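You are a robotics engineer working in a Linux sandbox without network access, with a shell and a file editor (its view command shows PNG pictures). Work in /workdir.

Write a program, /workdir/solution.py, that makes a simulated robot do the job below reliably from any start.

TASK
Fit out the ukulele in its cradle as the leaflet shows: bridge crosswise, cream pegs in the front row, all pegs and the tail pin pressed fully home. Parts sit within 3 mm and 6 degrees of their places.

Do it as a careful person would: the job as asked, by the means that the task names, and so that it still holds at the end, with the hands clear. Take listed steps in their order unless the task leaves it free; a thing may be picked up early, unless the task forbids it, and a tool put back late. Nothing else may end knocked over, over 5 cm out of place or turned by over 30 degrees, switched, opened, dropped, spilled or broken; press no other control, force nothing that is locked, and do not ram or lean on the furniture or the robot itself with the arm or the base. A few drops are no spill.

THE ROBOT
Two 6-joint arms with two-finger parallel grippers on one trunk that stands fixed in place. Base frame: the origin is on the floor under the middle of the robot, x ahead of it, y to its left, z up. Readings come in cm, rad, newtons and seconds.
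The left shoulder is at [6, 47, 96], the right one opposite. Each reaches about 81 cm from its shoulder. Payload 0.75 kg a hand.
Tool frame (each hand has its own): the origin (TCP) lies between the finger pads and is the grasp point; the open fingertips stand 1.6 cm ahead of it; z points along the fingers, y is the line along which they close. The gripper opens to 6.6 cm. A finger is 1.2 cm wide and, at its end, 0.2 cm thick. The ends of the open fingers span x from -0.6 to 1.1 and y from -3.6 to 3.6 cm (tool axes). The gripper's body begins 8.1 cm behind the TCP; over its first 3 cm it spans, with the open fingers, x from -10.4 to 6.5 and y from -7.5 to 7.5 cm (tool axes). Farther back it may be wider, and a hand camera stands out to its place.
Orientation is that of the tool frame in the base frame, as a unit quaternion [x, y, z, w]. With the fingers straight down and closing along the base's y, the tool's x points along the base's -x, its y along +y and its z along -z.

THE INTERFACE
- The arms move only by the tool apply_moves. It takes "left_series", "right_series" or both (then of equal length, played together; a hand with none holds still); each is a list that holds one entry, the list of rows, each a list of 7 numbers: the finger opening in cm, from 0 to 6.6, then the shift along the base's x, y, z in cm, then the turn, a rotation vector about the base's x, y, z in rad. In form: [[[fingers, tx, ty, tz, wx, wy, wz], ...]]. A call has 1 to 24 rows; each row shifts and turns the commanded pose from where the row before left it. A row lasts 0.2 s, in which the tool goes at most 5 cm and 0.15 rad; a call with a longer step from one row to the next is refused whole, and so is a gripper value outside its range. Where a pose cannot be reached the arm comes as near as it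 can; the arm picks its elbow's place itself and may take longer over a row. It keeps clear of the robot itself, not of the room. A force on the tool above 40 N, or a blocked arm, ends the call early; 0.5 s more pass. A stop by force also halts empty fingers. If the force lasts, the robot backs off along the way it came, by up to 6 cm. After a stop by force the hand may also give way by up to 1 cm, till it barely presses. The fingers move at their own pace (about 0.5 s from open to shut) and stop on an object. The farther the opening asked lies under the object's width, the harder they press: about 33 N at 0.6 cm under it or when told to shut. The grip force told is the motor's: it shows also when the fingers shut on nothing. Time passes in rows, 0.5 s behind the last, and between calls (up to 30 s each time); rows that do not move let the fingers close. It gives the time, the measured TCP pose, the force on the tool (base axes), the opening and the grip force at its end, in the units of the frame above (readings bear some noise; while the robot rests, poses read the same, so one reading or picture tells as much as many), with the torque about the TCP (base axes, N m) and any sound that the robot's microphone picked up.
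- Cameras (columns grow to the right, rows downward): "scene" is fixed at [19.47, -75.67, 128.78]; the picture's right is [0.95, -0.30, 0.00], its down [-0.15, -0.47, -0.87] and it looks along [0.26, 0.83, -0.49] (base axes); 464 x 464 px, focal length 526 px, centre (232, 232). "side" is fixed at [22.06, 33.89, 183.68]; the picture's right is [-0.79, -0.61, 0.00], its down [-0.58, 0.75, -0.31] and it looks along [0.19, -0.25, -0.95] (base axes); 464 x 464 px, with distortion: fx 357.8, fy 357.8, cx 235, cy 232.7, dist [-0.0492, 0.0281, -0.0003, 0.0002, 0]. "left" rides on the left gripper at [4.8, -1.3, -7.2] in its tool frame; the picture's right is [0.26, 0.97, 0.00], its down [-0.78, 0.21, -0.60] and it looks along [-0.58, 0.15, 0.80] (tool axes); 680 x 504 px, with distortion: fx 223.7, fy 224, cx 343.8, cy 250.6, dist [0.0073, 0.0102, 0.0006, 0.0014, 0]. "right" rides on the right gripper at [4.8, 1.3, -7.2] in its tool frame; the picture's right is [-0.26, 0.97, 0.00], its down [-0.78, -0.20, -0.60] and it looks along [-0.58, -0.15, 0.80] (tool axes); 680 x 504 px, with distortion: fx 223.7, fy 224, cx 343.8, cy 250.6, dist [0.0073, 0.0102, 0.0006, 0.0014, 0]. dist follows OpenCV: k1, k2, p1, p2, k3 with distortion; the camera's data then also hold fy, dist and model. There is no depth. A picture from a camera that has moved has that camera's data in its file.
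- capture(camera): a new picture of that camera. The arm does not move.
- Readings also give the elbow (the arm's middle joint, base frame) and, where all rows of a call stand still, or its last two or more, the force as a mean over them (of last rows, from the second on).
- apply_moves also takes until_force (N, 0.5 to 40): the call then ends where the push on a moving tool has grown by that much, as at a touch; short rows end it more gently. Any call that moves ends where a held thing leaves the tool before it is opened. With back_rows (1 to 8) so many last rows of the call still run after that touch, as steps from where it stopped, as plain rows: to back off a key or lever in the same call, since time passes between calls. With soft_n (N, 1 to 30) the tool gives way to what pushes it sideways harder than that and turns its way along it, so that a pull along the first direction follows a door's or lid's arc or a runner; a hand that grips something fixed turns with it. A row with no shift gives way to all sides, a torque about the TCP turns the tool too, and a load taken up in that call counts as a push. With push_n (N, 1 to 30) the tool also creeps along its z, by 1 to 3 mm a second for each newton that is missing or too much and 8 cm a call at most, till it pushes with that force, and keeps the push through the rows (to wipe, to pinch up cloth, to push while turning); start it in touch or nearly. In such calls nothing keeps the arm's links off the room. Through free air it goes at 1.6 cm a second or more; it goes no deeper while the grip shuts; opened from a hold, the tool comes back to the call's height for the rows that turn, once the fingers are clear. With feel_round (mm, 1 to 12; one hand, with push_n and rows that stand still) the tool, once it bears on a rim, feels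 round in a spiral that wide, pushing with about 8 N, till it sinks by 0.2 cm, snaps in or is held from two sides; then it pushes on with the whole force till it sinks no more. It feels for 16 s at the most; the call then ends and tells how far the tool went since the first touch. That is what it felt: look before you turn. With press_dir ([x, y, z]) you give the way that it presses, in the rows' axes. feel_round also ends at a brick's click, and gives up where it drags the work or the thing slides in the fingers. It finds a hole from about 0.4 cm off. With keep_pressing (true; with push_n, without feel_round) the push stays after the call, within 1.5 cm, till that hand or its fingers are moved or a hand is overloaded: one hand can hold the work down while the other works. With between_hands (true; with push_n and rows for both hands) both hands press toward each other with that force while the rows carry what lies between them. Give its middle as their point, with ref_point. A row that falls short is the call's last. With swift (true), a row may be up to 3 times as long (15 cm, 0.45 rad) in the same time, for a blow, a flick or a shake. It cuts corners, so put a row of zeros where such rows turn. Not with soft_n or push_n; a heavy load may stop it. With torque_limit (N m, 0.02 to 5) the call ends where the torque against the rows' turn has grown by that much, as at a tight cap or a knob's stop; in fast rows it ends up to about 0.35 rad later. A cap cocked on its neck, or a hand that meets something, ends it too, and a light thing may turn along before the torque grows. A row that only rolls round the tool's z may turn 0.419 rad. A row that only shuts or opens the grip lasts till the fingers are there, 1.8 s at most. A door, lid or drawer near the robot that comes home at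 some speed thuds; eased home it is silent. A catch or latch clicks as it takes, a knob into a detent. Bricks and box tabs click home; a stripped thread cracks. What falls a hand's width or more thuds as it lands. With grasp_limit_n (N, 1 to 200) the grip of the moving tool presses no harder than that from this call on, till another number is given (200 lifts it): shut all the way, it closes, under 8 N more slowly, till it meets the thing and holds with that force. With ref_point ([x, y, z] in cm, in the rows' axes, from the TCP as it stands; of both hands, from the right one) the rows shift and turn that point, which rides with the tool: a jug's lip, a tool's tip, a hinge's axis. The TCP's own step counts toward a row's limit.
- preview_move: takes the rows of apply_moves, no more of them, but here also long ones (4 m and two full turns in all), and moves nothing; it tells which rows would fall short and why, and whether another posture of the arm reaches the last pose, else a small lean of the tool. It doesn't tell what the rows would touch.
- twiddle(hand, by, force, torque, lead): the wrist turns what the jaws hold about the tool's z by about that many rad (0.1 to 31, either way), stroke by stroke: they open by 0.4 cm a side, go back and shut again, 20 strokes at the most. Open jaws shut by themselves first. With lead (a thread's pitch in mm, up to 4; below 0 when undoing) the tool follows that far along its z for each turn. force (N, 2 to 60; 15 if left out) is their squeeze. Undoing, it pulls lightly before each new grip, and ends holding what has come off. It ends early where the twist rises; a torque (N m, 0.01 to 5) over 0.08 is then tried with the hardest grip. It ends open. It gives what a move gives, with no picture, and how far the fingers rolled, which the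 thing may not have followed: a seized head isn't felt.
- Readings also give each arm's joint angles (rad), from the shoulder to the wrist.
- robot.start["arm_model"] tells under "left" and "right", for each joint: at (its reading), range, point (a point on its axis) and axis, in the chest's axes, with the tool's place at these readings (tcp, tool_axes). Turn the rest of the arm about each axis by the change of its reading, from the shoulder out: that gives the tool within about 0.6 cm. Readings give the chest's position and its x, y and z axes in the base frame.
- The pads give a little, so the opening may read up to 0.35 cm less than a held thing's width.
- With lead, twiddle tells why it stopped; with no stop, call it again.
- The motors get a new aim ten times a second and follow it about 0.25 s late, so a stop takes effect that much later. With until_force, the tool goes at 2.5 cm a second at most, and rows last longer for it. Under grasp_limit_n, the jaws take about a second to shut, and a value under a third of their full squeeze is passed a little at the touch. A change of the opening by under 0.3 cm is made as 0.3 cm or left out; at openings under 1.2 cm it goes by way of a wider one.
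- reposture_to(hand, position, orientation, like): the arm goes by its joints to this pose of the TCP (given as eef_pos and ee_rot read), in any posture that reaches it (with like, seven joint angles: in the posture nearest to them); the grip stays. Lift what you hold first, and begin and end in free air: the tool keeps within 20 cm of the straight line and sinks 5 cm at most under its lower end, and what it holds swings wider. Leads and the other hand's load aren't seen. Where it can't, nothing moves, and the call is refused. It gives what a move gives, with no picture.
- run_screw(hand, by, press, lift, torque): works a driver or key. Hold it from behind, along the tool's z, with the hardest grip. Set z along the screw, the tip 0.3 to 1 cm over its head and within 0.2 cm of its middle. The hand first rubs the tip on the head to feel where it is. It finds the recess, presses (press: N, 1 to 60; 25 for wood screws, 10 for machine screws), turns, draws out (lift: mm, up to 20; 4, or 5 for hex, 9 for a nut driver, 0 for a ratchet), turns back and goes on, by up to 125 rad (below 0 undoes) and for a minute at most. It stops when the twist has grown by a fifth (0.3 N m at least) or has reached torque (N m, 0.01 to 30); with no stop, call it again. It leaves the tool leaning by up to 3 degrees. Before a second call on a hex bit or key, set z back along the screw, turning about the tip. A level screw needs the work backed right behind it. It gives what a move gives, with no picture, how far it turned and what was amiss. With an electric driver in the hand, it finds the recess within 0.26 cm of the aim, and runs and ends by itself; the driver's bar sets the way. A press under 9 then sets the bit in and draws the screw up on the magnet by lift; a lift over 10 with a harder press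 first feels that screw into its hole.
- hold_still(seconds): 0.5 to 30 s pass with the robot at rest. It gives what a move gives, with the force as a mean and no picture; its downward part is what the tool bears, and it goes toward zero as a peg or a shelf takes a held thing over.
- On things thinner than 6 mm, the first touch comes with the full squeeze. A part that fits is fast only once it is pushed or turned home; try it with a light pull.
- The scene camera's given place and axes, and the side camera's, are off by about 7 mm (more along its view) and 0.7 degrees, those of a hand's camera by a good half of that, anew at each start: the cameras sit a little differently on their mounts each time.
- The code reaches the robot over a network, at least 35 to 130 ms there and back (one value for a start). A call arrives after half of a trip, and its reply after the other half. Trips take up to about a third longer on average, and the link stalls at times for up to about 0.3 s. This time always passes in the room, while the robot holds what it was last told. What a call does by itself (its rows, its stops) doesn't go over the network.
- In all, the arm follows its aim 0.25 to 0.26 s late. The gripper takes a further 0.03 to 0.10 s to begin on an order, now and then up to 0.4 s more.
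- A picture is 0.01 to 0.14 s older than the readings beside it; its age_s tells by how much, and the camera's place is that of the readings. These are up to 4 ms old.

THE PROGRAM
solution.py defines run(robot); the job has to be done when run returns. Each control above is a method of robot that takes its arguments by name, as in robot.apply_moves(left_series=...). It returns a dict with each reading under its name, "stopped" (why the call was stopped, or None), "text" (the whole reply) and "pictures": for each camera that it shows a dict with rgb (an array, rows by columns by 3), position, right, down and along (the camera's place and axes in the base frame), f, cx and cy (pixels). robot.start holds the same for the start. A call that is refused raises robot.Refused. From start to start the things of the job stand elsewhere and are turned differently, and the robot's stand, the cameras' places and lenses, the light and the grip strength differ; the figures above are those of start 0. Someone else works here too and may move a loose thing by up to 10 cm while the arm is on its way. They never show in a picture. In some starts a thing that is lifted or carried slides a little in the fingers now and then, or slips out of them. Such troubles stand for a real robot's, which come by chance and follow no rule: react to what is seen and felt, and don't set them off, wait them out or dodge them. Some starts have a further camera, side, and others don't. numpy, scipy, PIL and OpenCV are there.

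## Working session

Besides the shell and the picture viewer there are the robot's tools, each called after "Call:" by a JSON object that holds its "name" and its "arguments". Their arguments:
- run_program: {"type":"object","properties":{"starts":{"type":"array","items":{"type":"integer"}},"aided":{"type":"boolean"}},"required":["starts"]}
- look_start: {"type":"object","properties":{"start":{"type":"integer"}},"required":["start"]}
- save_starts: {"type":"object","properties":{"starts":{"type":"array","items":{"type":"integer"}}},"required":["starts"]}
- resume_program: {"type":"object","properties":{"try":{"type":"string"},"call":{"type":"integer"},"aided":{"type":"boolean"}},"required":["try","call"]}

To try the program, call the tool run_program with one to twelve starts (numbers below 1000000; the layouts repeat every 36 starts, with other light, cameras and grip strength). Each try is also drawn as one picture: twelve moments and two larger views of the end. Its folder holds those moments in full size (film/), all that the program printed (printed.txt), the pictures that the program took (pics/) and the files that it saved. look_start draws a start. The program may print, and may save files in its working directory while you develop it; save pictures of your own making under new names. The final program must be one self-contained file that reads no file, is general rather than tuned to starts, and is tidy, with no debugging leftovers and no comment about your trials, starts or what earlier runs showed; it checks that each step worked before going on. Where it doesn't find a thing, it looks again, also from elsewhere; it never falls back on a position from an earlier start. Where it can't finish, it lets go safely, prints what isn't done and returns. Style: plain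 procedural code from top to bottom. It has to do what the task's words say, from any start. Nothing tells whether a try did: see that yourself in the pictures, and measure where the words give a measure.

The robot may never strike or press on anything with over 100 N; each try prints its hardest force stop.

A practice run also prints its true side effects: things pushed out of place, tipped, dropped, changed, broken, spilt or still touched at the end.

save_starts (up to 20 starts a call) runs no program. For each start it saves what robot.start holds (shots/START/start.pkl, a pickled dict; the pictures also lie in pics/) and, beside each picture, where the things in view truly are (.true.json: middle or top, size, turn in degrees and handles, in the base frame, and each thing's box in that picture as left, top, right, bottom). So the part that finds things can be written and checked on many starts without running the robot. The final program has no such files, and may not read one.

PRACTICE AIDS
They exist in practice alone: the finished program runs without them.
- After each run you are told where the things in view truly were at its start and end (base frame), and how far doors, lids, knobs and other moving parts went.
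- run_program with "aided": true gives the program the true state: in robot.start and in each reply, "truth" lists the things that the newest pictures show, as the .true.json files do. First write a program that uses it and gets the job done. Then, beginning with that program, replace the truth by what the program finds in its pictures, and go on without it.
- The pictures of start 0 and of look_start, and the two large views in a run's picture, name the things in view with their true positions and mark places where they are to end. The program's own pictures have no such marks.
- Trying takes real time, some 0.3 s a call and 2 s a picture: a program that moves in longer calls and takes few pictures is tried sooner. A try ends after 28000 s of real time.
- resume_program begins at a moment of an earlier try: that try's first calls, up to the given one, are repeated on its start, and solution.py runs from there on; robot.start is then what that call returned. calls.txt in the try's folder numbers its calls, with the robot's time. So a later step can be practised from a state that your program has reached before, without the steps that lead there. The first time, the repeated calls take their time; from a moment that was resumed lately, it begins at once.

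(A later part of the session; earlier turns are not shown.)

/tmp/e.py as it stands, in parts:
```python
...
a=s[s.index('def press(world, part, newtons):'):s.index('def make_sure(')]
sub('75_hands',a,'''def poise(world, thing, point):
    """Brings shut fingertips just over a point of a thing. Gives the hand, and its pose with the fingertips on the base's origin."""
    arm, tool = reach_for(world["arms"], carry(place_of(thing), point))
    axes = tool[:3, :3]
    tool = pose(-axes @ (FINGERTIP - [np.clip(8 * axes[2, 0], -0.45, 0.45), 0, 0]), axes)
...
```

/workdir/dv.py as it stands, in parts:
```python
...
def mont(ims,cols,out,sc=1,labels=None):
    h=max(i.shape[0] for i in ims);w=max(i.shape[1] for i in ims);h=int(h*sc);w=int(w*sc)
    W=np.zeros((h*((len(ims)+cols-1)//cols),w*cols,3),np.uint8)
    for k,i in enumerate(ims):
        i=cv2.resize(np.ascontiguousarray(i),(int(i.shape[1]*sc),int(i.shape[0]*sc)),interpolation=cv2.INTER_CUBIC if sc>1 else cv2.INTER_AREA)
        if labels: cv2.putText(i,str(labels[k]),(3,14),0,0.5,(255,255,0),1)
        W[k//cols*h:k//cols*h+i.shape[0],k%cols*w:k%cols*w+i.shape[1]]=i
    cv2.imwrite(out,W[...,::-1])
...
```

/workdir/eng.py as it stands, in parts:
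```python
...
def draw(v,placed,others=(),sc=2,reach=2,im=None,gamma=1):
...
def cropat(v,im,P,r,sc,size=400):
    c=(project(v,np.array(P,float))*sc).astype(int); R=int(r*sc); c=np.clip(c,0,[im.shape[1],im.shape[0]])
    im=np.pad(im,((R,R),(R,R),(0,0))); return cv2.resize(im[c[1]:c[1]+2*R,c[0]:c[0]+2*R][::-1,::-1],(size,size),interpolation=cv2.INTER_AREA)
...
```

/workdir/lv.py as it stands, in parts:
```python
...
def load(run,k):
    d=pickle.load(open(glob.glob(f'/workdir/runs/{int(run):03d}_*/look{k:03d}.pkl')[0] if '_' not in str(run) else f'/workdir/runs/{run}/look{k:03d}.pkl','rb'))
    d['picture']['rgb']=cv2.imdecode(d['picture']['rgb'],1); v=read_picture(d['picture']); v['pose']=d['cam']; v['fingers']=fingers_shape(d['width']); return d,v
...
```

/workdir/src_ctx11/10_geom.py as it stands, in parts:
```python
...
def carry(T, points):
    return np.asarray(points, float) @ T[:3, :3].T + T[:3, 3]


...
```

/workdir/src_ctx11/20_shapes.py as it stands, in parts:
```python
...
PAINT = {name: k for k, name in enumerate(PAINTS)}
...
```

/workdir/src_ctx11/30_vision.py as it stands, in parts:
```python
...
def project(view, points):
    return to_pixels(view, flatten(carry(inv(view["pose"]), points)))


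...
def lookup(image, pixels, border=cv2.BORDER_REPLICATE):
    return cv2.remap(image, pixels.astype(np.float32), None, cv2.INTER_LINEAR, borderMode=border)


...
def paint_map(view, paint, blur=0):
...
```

View /workdir/v/a.png

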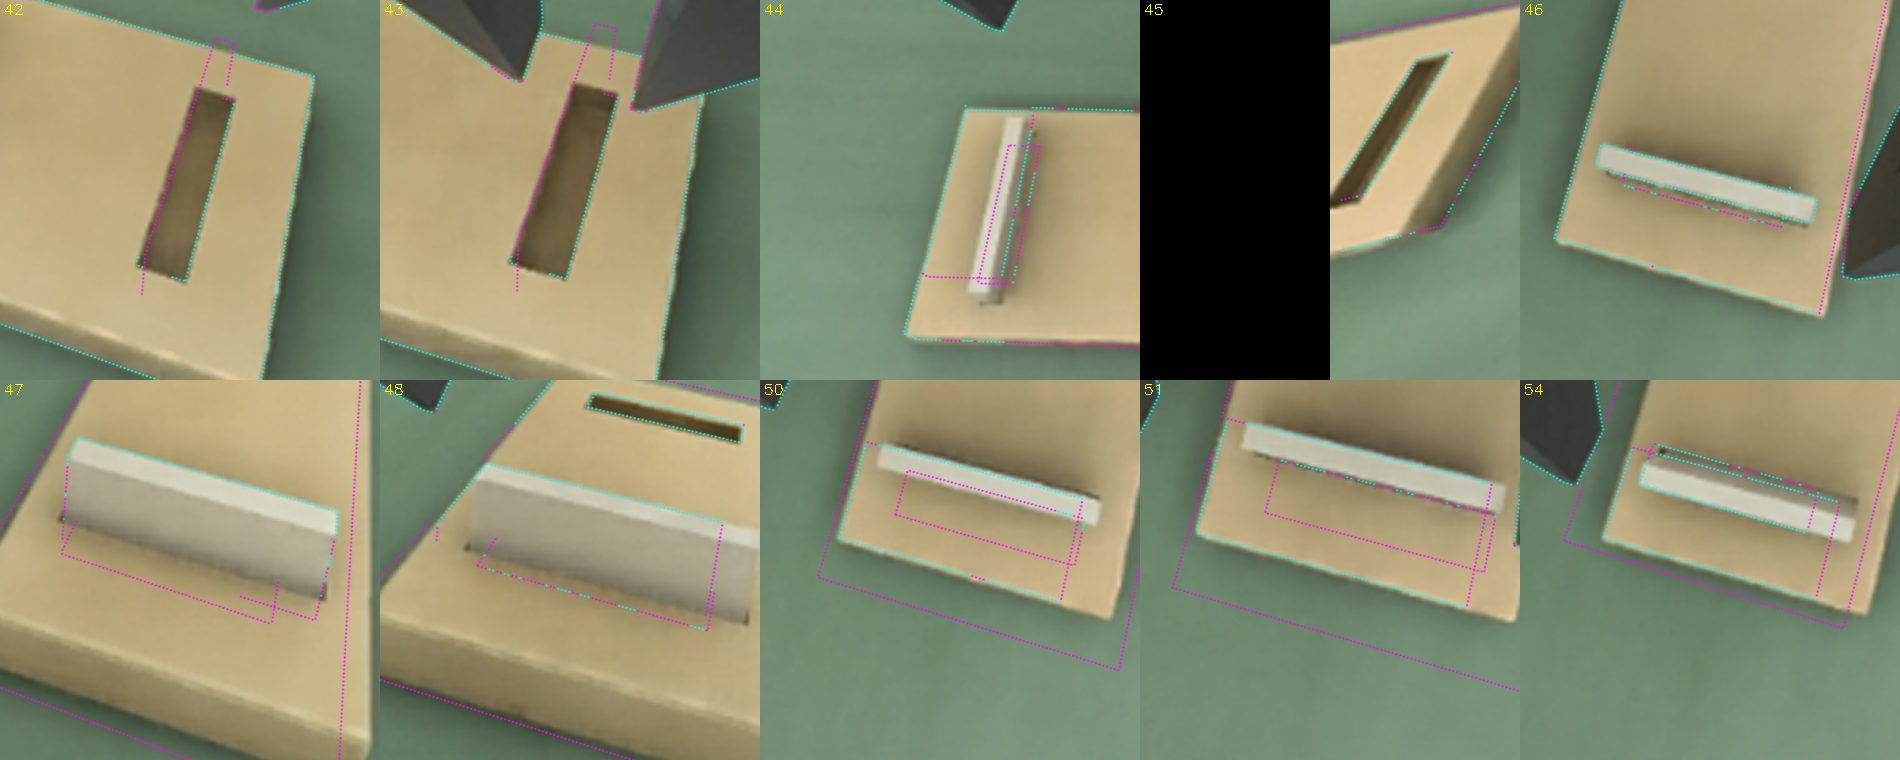

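```bash
cd /workdir && cat src/30_vision.py
```

```text
# ---------------------------------------------------------------- fitting shapes to pictures

GAMMA = 2.2
BLOOM = 0.3
SHAPE_ERROR = 0.03


def restore_red(rgb, table):
    """Gives burnt-out pixels the red that the warm paints of the job have for their green and blue."""
    red, green, blue = np.moveaxis((rgb + 1) / table, -1, 0)
    ceiling = max(np.percentile(red[::4, ::4], 99.8), 1.3)
    burnt = np.clip((red / ceiling - 0.91) / 0.04, 0, 1) * (red > 1.07 * green)
    rgb[..., 0] += burnt * np.maximum(green * np.minimum(1.55 * (green / blue) ** 1.5, 1.5) - red, 0) * table[0]


def read_picture(picture):
    """A picture brought to even exposure, with the colour of the table in it and the camera's lens."""
    rgb = picture["rgb"].astype(np.float32)
    few = rgb[::4, ::4].reshape(-1, 3)
    log = np.log(few + 2)
    green = (2 * log[:, 1] - log[:, 0] - log[:, 2] > 0.25) & (log[:, 1] > log[:, 0] + 0.03) & (few[:, 1] > 0.35 * np.percentile(few[:, 1], 80))
    table = np.median(few[green], axis=0) if green.mean() > 0.01 else np.array([0.83, 1, 0.76]) * 0.8 * np.percentile(few[:, 1], 80)
    gain = 120 / max(table[1], 5)
    restore_red(rgb, table + 1)
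    return dict(rgb=rgb * np.float32(gain), table=np.log(table * gain + 6).astype(np.float32), maps={},
                dist=np.array(picture.get("dist", np.zeros(5)), float), focal=np.array([picture["f"], picture.get("fy", picture["f"])]),
                centre=np.array([picture["cx"], picture["cy"]]) - 0.5)


def to_pixels(view, flat):
    """Pixels of points given on the plane one unit ahead of the camera."""
    k1, k2, p1, p2, _ = view["dist"]
    x, y = np.clip(flat[..., 0], -4, 4), np.clip(flat[..., 1], -4, 4)
    r2 = x * x + y * y
    gain = 1 + k1 * r2 + k2 * r2 * r2
    bent = np.stack([x * gain + 2 * p1 * x * y + p2 * (r2 + 2 * x * x), y * gain + p1 * (r2 + 2 * y * y) + 2 * p2 * x * y], -1)
    return bent * view["focal"] + view["centre"]


def from_pixels(view, pixels):
    flat = (np.asarray(pixels, float) - view["centre"]) / view["focal"]
    for _ in range(12):
        flat = flat + 0.8 * (pixels - to_pixels(view, flat)) / view["focal"]
    return np.concatenate([flat, np.ones(flat.shape[:-1] + (1,))], -1)


def flatten(points):
    return points[..., :2] / np.maximum(points[..., 2:], 0.3)


def project(view, points):
    return to_pixels(view, flatten(carry(inv(view["pose"]), points)))


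def in_frame(view, pixels, margin=3):
    height, width = view["rgb"].shape[:2]
    return ((pixels >= margin) & (pixels <= [width - 1 - margin, height - 1 - margin])).all(-1)


def lookup(image, pixels, border=cv2.BORDER_REPLICATE):
    return cv2.remap(image, pixels.astype(np.float32), None, cv2.INTER_LINEAR, borderMode=border)


def hues(view, rgb):
    log = np.log(np.maximum(rgb, 0) + 6) - view["table"]
    return np.stack([log[..., 0] - log[..., 1], log[..., 2] - log[..., 1], log[..., 1]], -1)


def likeness(hue, boxes):
    excess = [np.maximum(np.maximum(boxes[..., k, :, 0] - hue, hue - boxes[..., k, :, 1]), 0) / PAINT_SOFT for k in (0, 1)]
    return np.exp(-0.5 * np.minimum(*(np.einsum("...i,...i", e, e) for e in excess)))


def paint_map(view, paint, blur=0):
    maps = view["maps"]
    if "hue" not in maps:
        maps["hue"] = hues(view, cv2.GaussianBlur(view["rgb"], (0, 0), 0.7))
    if (paint, blur) not in maps:
        maps[paint, blur] = (cv2.GaussianBlur(paint_map(view, paint), (0, 0), blur) if blur
                             else likeness(maps["hue"], PAINT_BOX[paint]))
    return maps[paint, blur]


def cast(rays, pieces, own=None):
    """Depth and paint of what rays from the camera meet first. Pieces are (solid, its pose in the camera's frame)."""
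    depth, paint = np.full(len(rays), np.inf), np.full(len(rays), PAINT["any"])
    directions = unit(rays)
    for k, (piece, T) in enumerate(pieces):
        middle = carry(T, piece["middle"])
        far = np.linalg.norm(middle)
        near = directions @ middle > (np.sqrt(far ** 2 - piece["radius"] ** 2) if far > piece["radius"] else -far)
        if own is not None:
            near &= own != k
        if not near.any():
            continue
        normals = piece["planes"][:, :3] @ T[:3, :3].T
        offsets = piece["planes"][:, 3] - normals @ T[:3, 3]
        rate = rays[near] @ normals.T
        rate[np.abs(rate) < 1e-9] = 1e-9
        t = -offsets / rate
        enter, leave = np.where(rate < 0, t, 0).max(1), np.where(rate > 0, t, np.inf).min(1)
        hit = (enter < leave) & (enter < depth[near])
        rows = np.flatnonzero(near)[hit]
        depth[rows], paint[rows] = enter[hit], piece["paint"]
    return depth, paint


def pieces_of(view, placed):
    to_camera = inv(view["pose"])
    return [(piece, to_camera @ T) for form, T in placed for piece in form["solids"]]


def edge_samples(view, placed, others=(), step=3.0, margin=2.0):
    """Points along the edges of the placed shapes that the camera sees past each other and the other shapes."""
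    rows, count = [np.zeros((0, 10))], 0
    for form, T in placed:
        C = inv(view["pose"]) @ T
        m = form["marks"]
        a, b = carry(C, m[:, :3]), carry(C, m[:, 3:6])
        wall_seen = (np.cross(b - a, C[:3, 2]) * a).sum(1) < 0
        along, inward = (flatten(a + 0.01 * unit(step)) - flatten(a) for step in (b - a, np.cross(C[:3, 2], b - a)))
        breadth = 100 * view["focal"][0] * m[:, 10] * np.abs((unit(along)[:, ::-1] * inward) @ [1, -1])
        facing = np.clip((-unit(a) @ C[:3, 2] - 0.12) / 0.55, 0, 1)
        keep = (facing > 0.05) & (breadth > 2.4) & ((m[:, 9] == 0) | ((m[:, 9] > 0) == wall_seen))
        rows.append(np.c_[b, a, m[:, 6:8], m[:, 8] * facing ** 2, np.full(len(m), -1)][keep])
        for piece in form["solids"]:
            points = carry(C, piece["points"])
            if piece["weight"] and points[:, 2].min() > 0.5:
                rim = points[cv2.convexHull(flatten(points).astype(np.float32) * 200, returnPoints=False)[:, 0]]
                rest = np.tile([piece["paint"], PAINT["any"], piece["weight"], count], (len(rim), 1))
                rows.append(np.c_[rim, np.roll(rim, -1, 0), rest])
            count += 1
    rows = np.vstack(rows)
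    rows = rows[(rows[:, 2] > 0.5) & (rows[:, 5] > 0.5)]
    ends = to_pixels(view, flatten(rows[:, :6].reshape(-1, 2, 3)))
    lengths = np.minimum(np.linalg.norm(ends[:, 1] - ends[:, 0], axis=1), 900)
    total = np.cumsum(lengths)
    places = np.arange(step / 2, total[-1], step) if len(rows) else np.zeros(0)
    k = np.searchsorted(total, places)
    share = 1 - (total[k] - places) / np.maximum(lengths[k], 1e-9)
    rows = rows[k]
    share = share * rows[:, 2] / (share * rows[:, 2] + (1 - share) * rows[:, 5])
    points = rows[:, :3] + share[:, None] * (rows[:, 3:6] - rows[:, :3])
    flat = flatten(points)
    pixels = to_pixels(view, flat)
    along = unit(to_pixels(view, flatten(points + 1e-3 * unit(rows[:, 3:6] - rows[:, :3]))) - pixels)
    outward = np.c_[along[:, 1], -along[:, 0]]
    keep = in_frame(view, pixels)
    rows, points, flat, pixels, outward = (v[keep] for v in (rows, points, flat, pixels, outward))
    inside, outside, own = rows[:, 6].astype(int), rows[:, 7].astype(int), rows[:, 9].astype(int)
    pieces, strangers = pieces_of(view, placed), pieces_of(view, others)
    keep = np.ones(len(rows), bool)
    for side in (-1, 1):
        rays = np.c_[flat + side * margin * outward / view["focal"], np.ones(len(flat))]
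        (depth, paint), (cover, cover_paint) = cast(rays, pieces, own), cast(rays, strangers)
        keep &= (depth > points[:, 2] - np.where(own < 0, 0.25 + 0.035 * points[:, 2], 0.1)) & (cover > points[:, 2] - 0.1)
    keep &= (own < 0) | (np.where(depth < cover, paint, cover_paint) != inside)
    found = dict(points=carry(view["pose"], points), pixels=pixels, outward=outward, inside=inside, outside=outside, weight=rows[:, 8],
                 error=np.clip(SHAPE_ERROR * view["focal"][0] / points[:, 2], 1, 2))
    return {name: values[keep] for name, values in found.items()}


def pixel_rates(view, points, pivot):
    """How the pixels of points move as their body is twisted about the pivot."""
    base = project(view, points)
    rates = np.stack([(project(view, points + 0.01 * e) - base) / 0.01 for e in np.eye(3)], -1)
    return np.concatenate([rates, -rates @ skew(points - pivot)], -1)


def find_edges(view, samples, reach):
    """For each sample: how far outward its edge lies in the picture, and how well that edge matches its paints."""
    pixels, outward = samples["pixels"], samples["outward"]
    steps = np.arange(-2 * (reach + 2), 2 * (reach + 2) + 1) / 2
    line = pixels[:, None] + steps[:, None] * outward[:, None]
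    along = (outward[:, ::-1] * [1, -1])[:, None]
    profile = sum(lookup(view["rgb"], line + s * along) for s in (-0.8, 0, 0.8)) / 3
    hue = hues(view, profile)
    inner, outer = hue[:, :-8], hue[:, 8:]
    box_in, box_out = PAINT_BOX[samples["inside"]][:, None], PAINT_BOX[samples["outside"]][:, None]
    match = np.where((samples["outside"] == PAINT["any"])[:, None], 1 - 0.7 * likeness(outer, box_in), likeness(outer, box_out))
    match = match * likeness(inner, box_in)
    contrast = profile[:, 8:] - profile[:, :-8]
    slope = ((profile[:, 5:-3] - profile[:, 3:-5]) * unit(contrast)).sum(-1)
    level = profile[:, 4:-4].mean(-1) + 25
    quality = match * np.clip(slope / level / 0.12 - 0.25, 0, 1)
    peak = (slope[:, 1:-1] >= slope[:, :-2]) & (slope[:, 1:-1] > slope[:, 2:])
    offsets = steps[5:-5]
    worth = peak * quality[:, 1:-1] * np.sqrt(np.maximum(slope[:, 1:-1], 0)) * np.exp(-(offsets / reach) ** 2)
    k, n = worth.argmax(1), np.arange(len(pixels))
    light = (profile[n[:, None], k[:, None] + np.arange(1, 10)] / 120) ** GAMMA
    rise = np.maximum(((light[:, 2:] - light[:, :-2]) * unit(light[:, -1] - light[:, 0])[:, None]).sum(-1), 1e-6) ** 3
    return offsets[k] + rise @ np.arange(-3, 4) / 2 / rise.sum(1), quality[n, k + 1] * peak[n, k]


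def sift(view, form, T, cov, others, blurs, dice):
    """The pose within the covariance at which the shape's paints best lie on those of the picture."""
    start, root = T, np.linalg.cholesky(cov)
    mean, scatter = np.zeros(6), 2 * np.eye(6)
    for blur in blurs:
        T = twisted(start, root @ mean)
        s = edge_samples(view, [(form, T)], others, step=max(2.0, blur), margin=1.0)
        if len(s["pixels"]) < 8:
            return T
        thin = slice(None, None, 1 + len(s["pixels"]) // 260)
        s = {name: values[thin] for name, values in s.items()}
        rates = pixel_rates(view, s["points"], T[:3, 3]) @ root
        free = s["outside"] == PAINT["any"]
        centre = mean
        for _ in range(3):
            tries = np.r_[[mean], dice.multivariate_normal(mean, scatter, 500)]
            pixels = s["pixels"] + np.einsum("nij,kj->kni", rates, tries - centre)
            score = np.zeros(pixels.shape[:2])
            for paint in np.unique(s["inside"]):
                rows, image = s["inside"] == paint, paint_map(view, paint, blur)
                span = (blur + 0.7) * s["outward"][rows]
                score[:, rows] = lookup(image, pixels[:, rows] - span) - lookup(image, pixels[:, rows] + span)
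            for paint in np.unique(s["outside"][~free]):
                rows, image = s["outside"] == paint, paint_map(view, paint, blur)
                span = (blur + 0.7) * s["outward"][rows]
                score[:, rows] = (score[:, rows] + lookup(image, pixels[:, rows] + span) - lookup(image, pixels[:, rows] - span)) / 2
            total = (score * in_frame(view, pixels, 0)).mean(1) - 0.002 * (tries ** 2).sum(1)
            best = tries[np.argsort(-total)[:25]]
            mean, scatter = best[:6].mean(0), 0.85 * np.cov(best.T) + 0.2 * scatter
    return twisted(start, root @ mean)


def snap(view, form, expected, cov, others, T):
    """Draws the shape's edges from pose T onto those of the picture, where all of them may lie outward by the bloom (pixels)."""
    prior = np.diag(np.full(7, BLOOM ** -2))
    prior[:6, :6] = np.linalg.inv(cov)
    for reach in (5, 3, 2):
        s = edge_samples(view, [(form, T)], others, step=2.5)
        if len(s["pixels"]) < 8:
            return dict(pose=expected, cov=cov, share=0.0, count=0)
        offsets, quality = find_edges(view, s, reach)
        rates = np.c_[np.einsum("ni,nij->nj", s["outward"], pixel_rates(view, s["points"], T[:3, 3])), np.ones(len(offsets))]
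        offsets, rates = offsets / s["error"], rates / s["error"][:, None]
        gone, twist = np.r_[twist_to(expected, T), 0], np.zeros(7)
        for scale in np.geomspace(0.6 * reach, 0.22 * reach + 0.1, 6):
            weight = 1.5 * quality * s["weight"] / (1 + ((offsets - rates @ twist) / scale) ** 2) ** 2
            information = prior + (rates.T * weight) @ rates
            twist = np.linalg.solve(information, (rates.T * weight) @ offsets - prior @ gone)
        T = twisted(T, twist[:6])
    good = (quality > 0.25) & (np.abs(offsets - rates @ twist) < 1.0)
    return dict(pose=T, cov=np.linalg.inv(information)[:6, :6], share=np.average(good, weights=s["weight"]) / form["showing"], count=int(good.sum()))


def merit(found):
    return found["share"] * found["count"] ** 0.5


def fit(view, form, T, cov, others=(), start=None, tries=3):
    """Fits a shape that is expected at T, within cov (start: where it is known to show). Gives its pose,
    that pose's covariance, the share of its visible edges that were found, and their number."""
    best = snap(view, form, T, cov, others, T if start is None else start)
    s = edge_samples(view, [(form, T)], others, step=6)
    if start is not None or len(s["pixels"]) < 4:
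        return best
    rates = np.einsum("ni,nij->nj", s["outward"], pixel_rates(view, s["points"], T[:3, 3]))
    doubt = np.sqrt(np.einsum("ni,ij,nj", rates, cov, rates) / len(rates))
    blurs = [blur for blur in (16, 10, 6, 3, 1.5) if blur <= max(1.5, min(doubt, 0.3 * np.ptp(s["pixels"], axis=0).max()))]
    dice, rough = np.random.default_rng(0), T
    for _ in range(tries):
        rough = sift(view, form, rough, cov, others, blurs, dice)
        found = snap(view, form, T, cov, others, rough)
        if merit(found) > 1.05 * merit(best):
            best = found
        if best["share"] > 0.75:
            break
    return best
```

```bash
cd /workdir && cat src/40_scene.py; cat t47.py
```

```text
# ---------------------------------------------------------------- where things are, and how well that is known
# Each thing (the table and the hands too) has a pose on what carries it. One covariance spans them all.

TABLE_HEIGHT = 74.0
# By how much a thing's height (cm) and its turns about x and y (degrees) may differ from those of a way it can lie.
LEVEL, TUMBLED, LEANING = (0.02, 0.2, 0.2), (0.15, 5, 20), (0.5, 16, 16)
MAP_CORNER, MAP_SIZE, MAP_STEP = np.array([15.0, -75.0]), (425, 750), 0.2


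def add_thing(world, name, **facts):
    count = len(world["cov"])
    world["cov"] = np.pad(world["cov"], (0, 6))
    world["things"][name] = dict(name=name, slot=slice(count, count + 6), on=None, local=None, **facts)
    return world["things"][name]


def place_of(thing):
    return thing["local"] if thing["on"] is None else place_of(thing["on"]) @ thing["local"]


def known(thing):
    return thing["local"] is not None and (thing["on"] is None or known(thing["on"]))


def carrier_axes(thing):
    return np.kron(np.eye(2), np.eye(3) if thing["on"] is None else place_of(thing["on"])[:3, :3])


def loosen(world, thing, cov):
    axes = carrier_axes(thing)
    world["cov"][thing["slot"], thing["slot"]] += axes.T @ cov @ axes


def put(world, thing, T, cov, on=None):
    thing.update(on=on, local=T if on is None else inv(place_of(on)) @ T)
    world["cov"][thing["slot"], :] = world["cov"][:, thing["slot"]] = 0
    loosen(world, thing, cov)


def sway(world, thing, point):
    """How a point that rides with the thing is twisted by errors in all the poses."""
    rates = np.zeros((6, len(world["cov"])))
    while thing is not None:
        arm = np.eye(6)
        arm[:3, 3:] = -skew(point - place_of(thing)[:3, 3])
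        rates[:, thing["slot"]] = arm @ carrier_axes(thing)
        thing = thing["on"]
    return rates


def around_it(world, *but):
    return [(t["form"], place_of(t)) for t in world["things"].values() if "form" in t and known(t) and not any(t is b for b in but)]


def in_the_way(world, view, thing):
    return around_it(world, thing) + [(view["fingers"], place_of(view["arm"]))]


def doubt_of(world, view, thing):
    point = place_of(thing)[:3, 3]
    rates = sway(world, thing, point) - sway(world, view["arm"], point)
    return rates, rates @ world["cov"] @ rates.T + spread(0.005, 0.02)


def sighting(world, view, thing, slack=0, start=None):
    return fit(view, thing["form"], place_of(thing), doubt_of(world, view, thing)[1] + slack, in_the_way(world, view, thing), start)


def locate(world, view, thing, least=0.5, slack=None, start=None, loose=None):
    """Fits a thing where it is expected, or within a slack (its own, or that of what is loose) if it fits much better there.
    If it is found, corrects its pose, the hand's, and all that hangs on them."""
    if not known(thing):
        return False
    found, loose = sighting(world, view, thing, start=start), loose or thing
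    if slack is not None and found["share"] < 0.8:
        moved = sighting(world, view, thing, lever(slack, place_of(thing)[:3, 3] - place_of(loose)[:3, 3]))
        if merit(moved) > 1.35 * merit(found) and moved["share"] > least:
            loosen(world, loose, slack)
            found = moved
    if found["share"] < least - 0.1 * (found["count"] > 150) or found["count"] < 12:
        return False
    rates, cov = doubt_of(world, view, thing)
    seen = inv(view["pose"]) @ found["pose"]
    gain = world["cov"] @ rates.T @ np.linalg.inv(cov)
    world["cov"] -= gain @ (cov - found["cov"]) @ gain.T
    for _ in range(3):
        step = gain @ twist_to(place_of(thing), view["pose"] @ seen)
        for other in filter(known, world["things"].values()):
            other["local"] = twisted(other["local"], step[other["slot"]])
        view["pose"] = place_of(view["arm"]) @ view["arm"]["mount"]
    return True


def cells(points):
    return np.clip(np.round((points[..., :2] - MAP_CORNER) / MAP_STEP).astype(int), 0, np.array(MAP_SIZE) - 1)


def cell_points(stride=1):
    return np.stack(np.meshgrid(*(np.arange(0, n, stride) for n in MAP_SIZE), indexing="ij"), -1) * MAP_STEP + MAP_CORNER


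def height_map(world, *but):
    """The height of the table and of what stands on it, seen from above."""
    heights, points = np.full(MAP_SIZE, place_of(world["things"]["table"])[2, 3], np.float32), cell_points()
    placed, ukulele = around_it(world, *but), world["things"]["ukulele"]
    for form, T in placed + ([(leaflet_shape(), place_of(ukulele))] if known(ukulele) else []):
        for piece in form["solids"]:
            corners = cells(carry(T, piece["points"]))
            (x0, y0), (x1, y1) = corners.min(0), corners.max(0) + 1
            normals = piece["planes"][:, :3] @ T[:3, :3].T
            normals[np.abs(normals[:, 2]) < 1e-6, 2] = 1e-6
            z = -(points[x0:x1, y0:y1] @ normals[:, :2].T + piece["planes"][:, 3] - normals @ T[:3, 3]) / normals[:, 2]
            top, bottom = z[..., normals[:, 2] > 0].min(-1), z[..., normals[:, 2] < 0].max(-1)
            heights[x0:x1, y0:y1] = np.maximum(heights[x0:x1, y0:y1], np.where(top > bottom, top, 0))
    return heights


def under(grid, points):
    where = cells(points)
    return grid[where[..., 0], where[..., 1]]


def corners_of(form):
    return np.vstack([piece["points"] for piece in form["solids"]])


def lying(thing, degrees):
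    """The thing turned about x and set down, with the middle of its first piece over the origin."""
    T = spin("x", degrees)
    middle = carry(T, thing["form"]["solids"][0]["middle"])
    return shifted(T, [-middle[0], -middle[1], thing.get("raised", 0) - carry(T, corners_of(thing["form"]))[:, 2].min()])


def probes_of(form, T):
    """Points on top of a shape with their paints, and points just outside it at its foot and at its top."""
    corners, dice = carry(T, corners_of(form)), np.random.default_rng(0)
    gap = 0.5 + 0.03 * np.ptp(corners[:, :2], axis=0).max()
    points = dice.uniform(corners[:, :2].min(0) - gap, corners[:, :2].max(0) + gap, (900, 2))
    above = pose([0, 0, 500], about(0, np.pi))
    depth, paints = cast(np.c_[points * [1, -1] / 500, np.ones(len(points))], pieces_of(dict(pose=above), [(form, T)]))
    on = np.isfinite(depth)
    away = np.linalg.norm(points[:, None] - points[on], axis=-1).min(1)
    ring = points[(away > 0.6 * gap) & (away < 1.2 * gap)][:40]
    rows = np.concatenate([np.flatnonzero(on & (paints == paint))[:40] for paint in np.unique(paints[on])])
    return np.c_[points, 500 - depth][rows], paints[rows], [at_height(ring, z) for z in (corners[:, 2].min(), corners[:, 2].max())]


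def ground_in(view, others):
    """Where the picture shows the table, or other things that are known to stand there."""
    covered = np.zeros(view["rgb"].shape[:2], np.float32)
    for piece, T in pieces_of(view, others):
        points = carry(T, piece["points"])
        if points[:, 2].min() > 0.5:
            cv2.fillConvexPoly(covered, cv2.convexHull(to_pixels(view, flatten(points)).clip(-2000, 2000).astype(np.int32)), 0.7)
    return np.maximum(paint_map(view, PAINT["table"]), covered)


def guesses(world, view, thing, heights):
    """Poses at which the picture has the thing's paints and the ground round them, the likeliest few for each way it can lie."""
    others, best = in_the_way(world, view, thing), []
    first = thing["form"]["solids"][0]
    size = np.ptp(corners_of(thing["form"])[:, :2], axis=0).max()
    spots = cell_points(2 + int(size / 12)).reshape(-1, 2)
    spots = np.c_[spots, under(heights, spots)]
    spots = spots[spots[:, 2] < heights.min() + (7 if "hand" in thing else 1)]
    ground, bare = ground_in(view, others), paint_map(view, PAINT["table"])
    for tip, period in thing["lies"][:None if world["begun"] else 1]:
        base, paint = lying(thing, tip), thing["form"]["solids"][-1 if tip else 0]["paint"]
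        shows = cv2.dilate(paint_map(view, paint, 1.5), np.ones((9, 9))) * (1 - bare) > 0.3
        middles = spots + carry(base, first["middle"])
        pixels, ahead = project(view, middles), carry(inv(view["pose"]), middles)
        rows = np.flatnonzero(in_frame(view, pixels) & (ahead[:, 2] > 3) & (np.linalg.norm(ahead, axis=1) < np.minimum(45 + size, 3 * (view["pose"][2, 3] - middles[:, 2]))))
        rows = rows[shows[tuple(pixels[rows].round().astype(int).T[::-1])]]
        depth, cover = cast(ahead[rows] / ahead[rows, 2:], pieces_of(view, others))
        rows = rows[depth > ahead[rows, 2] + np.where(cover == paint, 5, 0)][:30000]
        if not len(rows):
            continue
        clear = lookup(ground, project(view, spots[rows, None] + at_height(circle(min(size / 2 + 1, 8), n=12), 0))).mean(1)
        rows = np.random.default_rng(0).permutation(rows[clear >= min(0.5, clear.max() - 0.2)])[:1200]
        (inner, paints, outer), found, most = probes_of(thing["form"], base), [], len(best) + 5
        for yaw in np.arange(-period / 2, period / 2, np.clip(300 / size, 5, 20)):
            R = spin("z", yaw)
            inside = project(view, spots[rows, None] + carry(R, inner))
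            outside = [project(view, spots[rows, None] + carry(R, ring)) for ring in outer]
            score = sum(lookup(paint_map(view, p), inside[:, paints == p], cv2.BORDER_CONSTANT).sum(1) for p in set(paints)) / len(paints)
            score += np.maximum(*(lookup(ground, ring) for ring in outside)).mean(1) - lookup(bare, inside).mean(1)
            found += [(score[k], shifted(R @ base, spots[rows[k]])) for k in np.argsort(-score)[:12]]
        for score, T in sorted(found, key=lambda pair: -pair[0]):
            apart = (twist_to(T, other) for other in best)
            if score > 0.8 and len(best) < most and all(np.linalg.norm(d[:3]) > 1 + size / 25 or np.linalg.norm(d[3:]) > 0.7 for d in apart):
                best.append(T)
    return best


def worth(thing, found):
    """The share of a thing's edges that were found, marked down if they are few for its size."""
    return found["share"] * min(found["count"] / max(30, 5 * np.ptp(corners_of(thing["form"]), axis=0).max()), 1)


def standing_out(view, form, T):
    """By how much more the picture has a shape's paints just inside its outline than outside it. Naught if the fingers hide much of it."""
    s, whole = (edge_samples(view, [(shape(form["solids"]), T)], others) for others in ([(view["fingers"], place_of(view["arm"]))], ()))
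    if len(s["pixels"]) <= 0.6 * len(whole["pixels"]):
        return 0.0
    sides = np.array([s["pixels"] + gap * s["outward"] for gap in (-2, 5)])
    inside, outside = sum(lookup(paint_map(view, p), sides[:, s["inside"] == p]).sum(1) for p in set(s["inside"]))
    return (inside - outside) / len(s["pixels"])


def search(world, view, thing, least=0.65):
    """Looks for a thing anywhere in the picture: resting flat or in its seat, or, if that fits much worse, leaning or on its head."""
    table, best = world["things"]["table"], None
    heights = height_map(world, thing, *(part for part in world["parts"] if np.ptp(corners_of(part["form"])) < 6))
    rough, tried = 0.4 + np.ptp(corners_of(thing["form"])) / 40, guesses(world, view, thing, heights)
    if "hand" in thing:
        tried += list(twins(thing, place_of(thing["host"]) @ thing["seat"])[:4])
    for leaning in (False, True)[:1 + ("hand" in thing)]:
        for T in tried if least < 0.9 else ():
            slant = LEANING if leaning else thing.get("slant", TUMBLED if 45 < lean(T) < 135 and is_round(thing) else LEVEL)
            camera = sway(world, table, T[:3, 3]) - sway(world, view["arm"], T[:3, 3])
            cov = spread([rough, rough, slant[0]], [*slant[1:], 10], about(2, heading(T) * DEG)) + camera @ world["cov"] @ camera.T
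            found = fit(view, thing["form"], T, cov, in_the_way(world, view, thing), tries=1)
            if 0.35 < found["share"] < 0.75:
                found = fit(view, thing["form"], T, cov, in_the_way(world, view, thing))
            middle = carry(found["pose"], thing["form"]["solids"][0]["middle"])
            score = worth(thing, found) - 0.25 * (lean(T) > 135) - max(0.5 - standing_out(view, thing["form"], found["pose"]), 0)
            if score > least and under(heights, middle) < max(middle[2], under(heights, T[:3, 3]) + 0.1):
                best, least = (T, found["pose"], slant), score
        least += 0.12
    return best is not None and settle_on(world, view, thing, *best)


def settle_on(world, view, thing, guess, seen, slant):
    """Enters a thing that rests on its support like the guess and shows in the picture at the pose seen."""
    T = twisted(guess, twist_to(guess, seen) * [1, 1, 0, 0, 0, 1])
    put(world, thing, T, spread([5, 5, slant[0]], [*slant[1:], 30], about(2, heading(T) * DEG)), world["things"]["table"])
    return locate(world, view, thing, start=seen)


def in_plain_view(world, view, thing):
    shown = [len(edge_samples(view, [(thing["form"], place_of(thing))], others, 2.5)["pixels"]) for others in (in_the_way(world, view, thing), ())]
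    return shown[0] > max(30, 0.6 * shown[1]) and in_frame(view, project(view, place_of(thing)[:3, 3]), 25)


def vacated(view, thing):
    """Whether the picture shows the bare table where the thing should be."""
    middles = carry(place_of(thing), [piece["middle"] for piece in thing["form"]["solids"]])
    return lookup(paint_map(view, PAINT["table"], 1.5), project(view, middles)[None]).mean() > 0.5


def review(world, view, thing):
    """Checks a thing's place against the picture, and searches the picture for it if it is unknown or not where it was."""
    there = worth(thing, sighting(world, view, thing)) if known(thing) else 0
    if there < 0.7 and (not known(thing) or in_plain_view(world, view, thing)):
        if search(world, view, thing, max(0.65, there + 0.12)):
            return True
        if there < 0.5 and known(thing) and vacated(view, thing):
            thing["local"] = None
    return locate(world, view, thing)


from ws import *
run=sys.argv[1]; name=sys.argv[2]
for k in sys.argv[3:]:
    w,v,D=world_at(run,int(k)); print(k, [n for n in ('block','saddle') if n in D['after']])
    t=w['things'][name]; t['local']=None; H=height_map(w,t); table=w['things']['table']; slant=LEVEL; rough=0.4+np.ptp(corners_of(t['form']))/40
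    for T in guesses(w,v,t,H):
        cam=sway(w,table,T[:3,3])-sway(w,v['arm'],T[:3,3]); cov=spread([rough,rough,slant[0]],[*slant[1:],10],about(2,heading(T)*DEG))+cam@w['cov']@cam.T
        f=fit(v,t['form'],T,cov,in_the_way(w,v,t),tries=3); print('  guess',T[:3,3].round(1),round(heading(T)),round(lean(T)),'->',f['pose'][:3,3].round(1),round(heading(f['pose'])),'%.2f/%d worth %.2f out %.2f'%(f['share'],f['count'],worth(t,f),standing_out(v,t['form'],f['pose'])))
    print('  search',search(w,v,t))
    if known(t):
        holder=t; part=w['things']['saddle']; fingers=[(v['fingers'],place_of(v['arm']))]
        for d in (0,180):
            f=fit(v,part['form'],place_of(holder)@spin('z',d)@part['kept'][1],spread(0.2,1),fingers,tries=1); print('   saddle',d,round(f['share'],2),f['count'])
```

```bash
cd /workdir && cat src/20_shapes.py | sed -n 1,40p; cat ws.py; cat eng.py; python3 t47.py 031_start116 block 0 1 2 3 4 44 2>&1 | grep -v guess
```

```text
# ---------------------------------------------------------------- shapes

# A paint is a box in (log red/green, log blue/green, log green), taken against the table's green. A second box is for gloss or glare.
PAINTS = {
    "table": [[(-0.09, 0.09), (-0.12, 0.12), (-0.85, 0.45)]],
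    "orange": [[(0.46, 0.72), (-0.75, -0.03), (-0.62, 0.35)], [(0.34, 0.50), (-0.03, 0.20), (-0.10, 0.70)]],
    "wood": [[(0.31, 0.44), (-0.32, -0.04), (-0.40, 0.55)], [(0.26, 0.42), (-0.10, 0.09), (0.18, 0.70)]],
    "cream": [[(0.18, 0.33), (-0.02, 0.25), (-0.45, 0.90)]],
    "brown": [[(0.30, 0.62), (-0.35, 0.15), (-1.50, -0.35)], [(0.28, 0.45), (0.00, 0.25), (-0.80, -0.08)]],
    "black": [[(-0.15, 0.60), (-0.45, 0.45), (-4.00, -0.85)]],
    "ebony": [[(-0.15, 0.45), (-0.30, 0.50), (-4.00, -1.00)], [(0.13, 0.32), (0.08, 0.32), (-1.00, -0.25)]],
    "ink": [[(-0.10, 1.60), (-1.60, 0.45), (-4.00, -0.55)]],
    "brass": [[(0.05, 1.00), (-2.20, -0.66), (-1.60, 0.10)], [(0.30, 0.60), (-1.10, -0.52), (-0.05, 0.90)]],
    "shell": [[(-0.35, 0.55), (-0.30, 0.35), (-3.00, -0.70)], [(0.05, 0.30), (0.12, 0.35), (-0.90, 1.20)]],
    "petal": [[(0.12, 0.32), (0.02, 0.30), (-0.25, 1.20)]],
    "any": [[(-9, 9), (-9, 9), (-9, 9)]],
}
PAINT = {name: k for k, name in enumerate(PAINTS)}
PAINT_BOX = np.array([[boxes[0], boxes[-1]] for boxes in PAINTS.values()], np.float32)
PAINT_SOFT = np.array([0.05, 0.08, 0.14], np.float32)


def circle(radius, x=0.0, y=0.0, n=24):
    a = np.arange(n) * 2 * np.pi / n
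    return np.c_[x + radius * np.cos(a), y + radius * np.sin(a)]


def oblong(length, width, x=0.0, y=0.0):
    return np.array([[1, 1], [-1, 1], [-1, -1], [1, -1]]) * [length / 2, width / 2] + [x, y]


def at_height(outline, z):
    return np.c_[outline, np.full(len(outline), float(z))]


def solid(points, paint, weight=1.0):
    """A convex piece. Its outline in a picture is fitted with that weight."""
    points = np.asarray(points, float)
    planes = np.unique(np.round(ConvexHull(points).equations, 5), axis=0)
    middle = points.mean(0)
"""rebuilds a world from a saved look"""
from lv import *
class R: pass
def world_at(run,k,key='after',drop=()):
    D,v=load(run,k); r=R(); r.start=pickle.load(open('/workdir/shots/0/start.pkl','rb')); w=set_up(r); A=D[key]
    arm=w['things'][D['hand']]; table=w['things']['table']; table['local']=D['after']['table']; w['cov'][table['slot'],table['slot']]=spread([0,0,0.05],0)
    arm['mount']=inv(D['after'][D['hand']])@D['cam']; arm['width']=D['width']
    put(w,arm,D['after'][D['hand']],spread(0.15,0.4) if np.abs(D['after'].get('ukulele',np.eye(4))-D['before'].get('ukulele',np.eye(4))).max()>0 else spread(0.4,1.2))
    for n,T in A.items():
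        t=w['things'][n]
        if 'form' in t and n not in drop: put(w,t,T,spread(0.05,0.3),table)
    arm['placed']=True; v.update(arm=arm); return w,v,D
def explain(w,v,name):
    t=w['things'][name]; t['local']=None; H=height_map(w,t); table=w['things']['table']; slant=t.get('slant',np.array([0.02,0.2,0.2])); rough=0.4+np.ptp(corners_of(t['form']))/40
    for T in guesses(w,v,t,H):
        cam=sway(w,table,T[:3,3])-sway(w,v['arm'],T[:3,3]); cov=spread([rough,rough,slant[0]],[*slant[1:],10],about(2,heading(T)*DEG))+cam@w['cov']@cam.T
        f=fit(v,t['form'],T,cov,in_the_way(w,v,t),tries=1); print('  guess',T[:3,3].round(1),round(heading(T)),round(lean(T)),'->',f['pose'][:3,3].round(1),round(heading(f['pose'])),'%.2f/%d worth %.2f'%(f['share'],f['count'],worth(t,f)))
if __name__=='__main__':
    for k in sys.argv[3:]:
        w,v,D=world_at(sys.argv[1],int(k)); print(k); explain(w,v,sys.argv[2])
import sys,glob,time; sys.path.insert(0,'/workdir')
for _f in sorted(glob.glob('/workdir/src/[0-7]*.py')): exec(compile(open(_f).read(),_f,'exec'))
from dv import *
np.set_printoptions(precision=3,suppress=True,linewidth=170)
def vw(p):
    v=read_picture(p); R,t=camof(p); u,_,w=np.linalg.svd(R); v['pose']=pose(t,u@w); return v
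def draw(v,placed,others=(),sc=2,reach=2,im=None,gamma=1):
    if im is None: im=cv2.resize((255*(v["rgb"]/255)**gamma).clip(0,255).astype(np.uint8),None,fx=sc,fy=sc,interpolation=cv2.INTER_CUBIC)
    s=edge_samples(v,placed,others,step=max(1.2,5/sc))
    if len(s['pixels']):
        o,q=find_edges(v,s,reach)
        for p,oo,qq in zip(s['pixels'],o,q):
            c=(0,255,255) if qq>0.25 and abs(oo)<1 else (255,0,255)
            cv2.circle(im,tuple(int(x) for x in np.round(((p+0.5)*sc-0.5)*16)),10,c,-1,cv2.LINE_AA,4)
    return im
def cropat(v,im,P,r,sc,size=400):
    c=(project(v,np.array(P,float))*sc).astype(int); R=int(r*sc); c=np.clip(c,0,[im.shape[1],im.shape[0]])
    im=np.pad(im,((R,R),(R,R),(0,0))); return cv2.resize(im[c[1]:c[1]+2*R,c[0]:c[0]+2*R][::-1,::-1],(size,size),interpolation=cv2.INTER_AREA)
def ortho2(v,xr,yr,z,s,T=np.eye(4)):
    ys=np.arange(yr[1],yr[0],-1/s); xs=np.arange(xr[1],xr[0],-1/s)
    Y,X=np.meshgrid(ys,xs); P=carry(T,np.stack([X,Y,0*X+z],-1)); uv=project(v,P).astype(np.float32)
    uv[carry(inv(v['pose']),P)[...,2]<0.5]=-9
    return cv2.remap(v['rgb'],uv,None,cv2.INTER_CUBIC).clip(0,255).astype(np.uint8)
from scipy.spatial import cKDTree
def ba(build,P,free,items,reaches=(4,3,2,2),psig=0.5,say=True,eps=0.02):
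    """items: list of dict(view, T, cov, others, [tie]); build(P)->shape (or build(P,item)). Refines P and each T."""
    P=dict(P); P0=dict(P); n=len(free)
    for it in items: it.setdefault('T0',it['T'].copy())
    for reach in reaches:
        H=np.eye(n)/psig**2; g=np.array([(P0[k]-P[k])/psig**2 for k in free]); keep=[]; res=[]
        bb=(lambda P,it:build(P,it)) if build.__code__.co_argcount==2 else None
        if not bb: base=build(P); pert=[build({**P,k:P[k]+eps}) for k in free]
        for it in items:
            v=it['view'];T=it['T']
            if bb: base=bb(P,it); pert=[bb({**P,k:P[k]+eps},it) for k in free]
            s=edge_samples(v,[(base,T)],it.get('others',()),step=2)
            if len(s['pixels'])<8: keep.append(None); continue
            o,q=find_edges(v,s,reach); J=np.einsum('ni,nij->nj',s['outward'],pixel_rates(v,s['points'],T[:3,3]))
            K=np.zeros((len(o),n))
            for j,f in enumerate(pert):
                s2=edge_samples(v,[(f,T)],(),step=0.5,margin=0.5)
                dd,ii=cKDTree(np.c_[s2['pixels'],3*s2['outward']]).query(np.c_[s['pixels'],3*s['outward']])
                K[:,j]=np.where(dd<2.5,((s2['pixels'][ii]-s['pixels'])*s2['outward'][ii]).sum(1)/eps,0)
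            keep.append((J,K,o,q*s['weight'],np.linalg.inv(it['cov']),twist_to(it['T0'],T)))
        dp=np.zeros(n); dts=[np.zeros(6) for _ in items]
        for sc in np.geomspace(0.6*reach,0.25*reach,6):
            Hh=H.copy();gg=g.copy();tmp=[];res=[]
            for kk,dt in zip(keep,dts):
                if kk is None: tmp.append(None); continue
                J,K,o,w0,pr,gone=kk; r=o-J@dt-K@dp; w=w0/(1+(r/sc)**2)**2; res.append(r[w0>0.1])
                A=(J.T*w)@J+pr;B=(J.T*w)@K;a=(J.T*w)@o-pr@gone;Ai=np.linalg.inv(A)
                Hh+=(K.T*w)@K-B.T@Ai@B;gg+=(K.T*w)@o-B.T@Ai@a;tmp.append((Ai,B,a))
            dp=np.linalg.solve(Hh,gg); dts=[np.zeros(6) if t is None else t[0]@(t[2]-t[1]@dp) for t in tmp]
        for k,x in zip(free,dp): P[k]+=x
        for it,dt in zip(items,dts): it['T']=twisted(it['T'],dt)
        if say: print('reach',reach,'mad',np.median(abs(np.concatenate(res))).round(3),len(np.concatenate(res)))
    sd=np.sqrt(np.diag(np.linalg.inv(Hh)))
    print(', '.join(f'{k}={P[k]:.3f}({s:.3f})' for k,s in zip(free,sd)))
    return P
import json
class Fake:
    def __init__(s,start): s.start=start
    def capture(s,camera): return dict(pictures={camera:s.next})
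def truth(st):
    out={}
    for f in glob.glob(f'/workdir/shots/{st}/pics/*.true.json'):
        for t in json.load(open(f))['things']: out[t['name'],tuple(t['centre'])]=t
    return list(out.values())
0 []
  search False
1 ['block', 'saddle']
  search False
2 ['block', 'saddle']
  search True
   saddle 0 0.72 28
   saddle 180 0.03 1
3 ['block', 'saddle']
  search True
   saddle 0 0.46 19
   saddle 180 0.4 12
4 ['block', 'saddle']
  search False
44 ['block', 'saddle']
  search True
   saddle 0 0.53 28
   saddle 180 0.39 20
```

```bash
cd /workdir && cat > t55.py <<'EOF'
"""crops with cream / wood maps round the block"""
from lv import *
run=sys.argv[1]; ims=[]
for k in map(int,sys.argv[2:]):
    d,v=load(run,k); P=d['after']['block'][:3,3] if 'block' in d['after'] else d['before']['block'][:3,3]
    im=draw(v,[],sc=3); ims.append(cropat(v,im,P,70,3,300))
    m=(np.stack([paint_map(v,PAINT['cream']),paint_map(v,PAINT['wood']),paint_map(v,PAINT['table'])],-1)*255).astype(np.uint8)
    ims.append(cropat(v,cv2.resize(m,None,fx=3,fy=3),P,70,3,300))
    for n,p in (('top',[0,0,1]),): print(k,n,lookup(v['maps']['hue'],project(v,carry(d['after']['block'],np.array([[p]],float))))[0,0].round(2), np.exp(v['table']).round())
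mont(ims,6,'/workdir/v/a.png',1)
EOF
rm -f v/a.png; python3 t55.py 031_start116 1 2 3 44 48 51
```

```text
1 top [ 0.39 -0.08  0.28] [ 99. 126. 100.]
2 top [ 0.39 -0.1   0.3 ] [ 97. 126.  98.]
3 top [0.04 0.   0.09] [ 99. 126.  97.]
44 top [ 0.38 -0.12  0.25] [ 98. 126. 100.]
48 top [ 0.39 -0.13  0.26] [ 98. 126.  99.]
51 top [ 0.38 -0.11  0.08] [ 97. 126.  98.]
```

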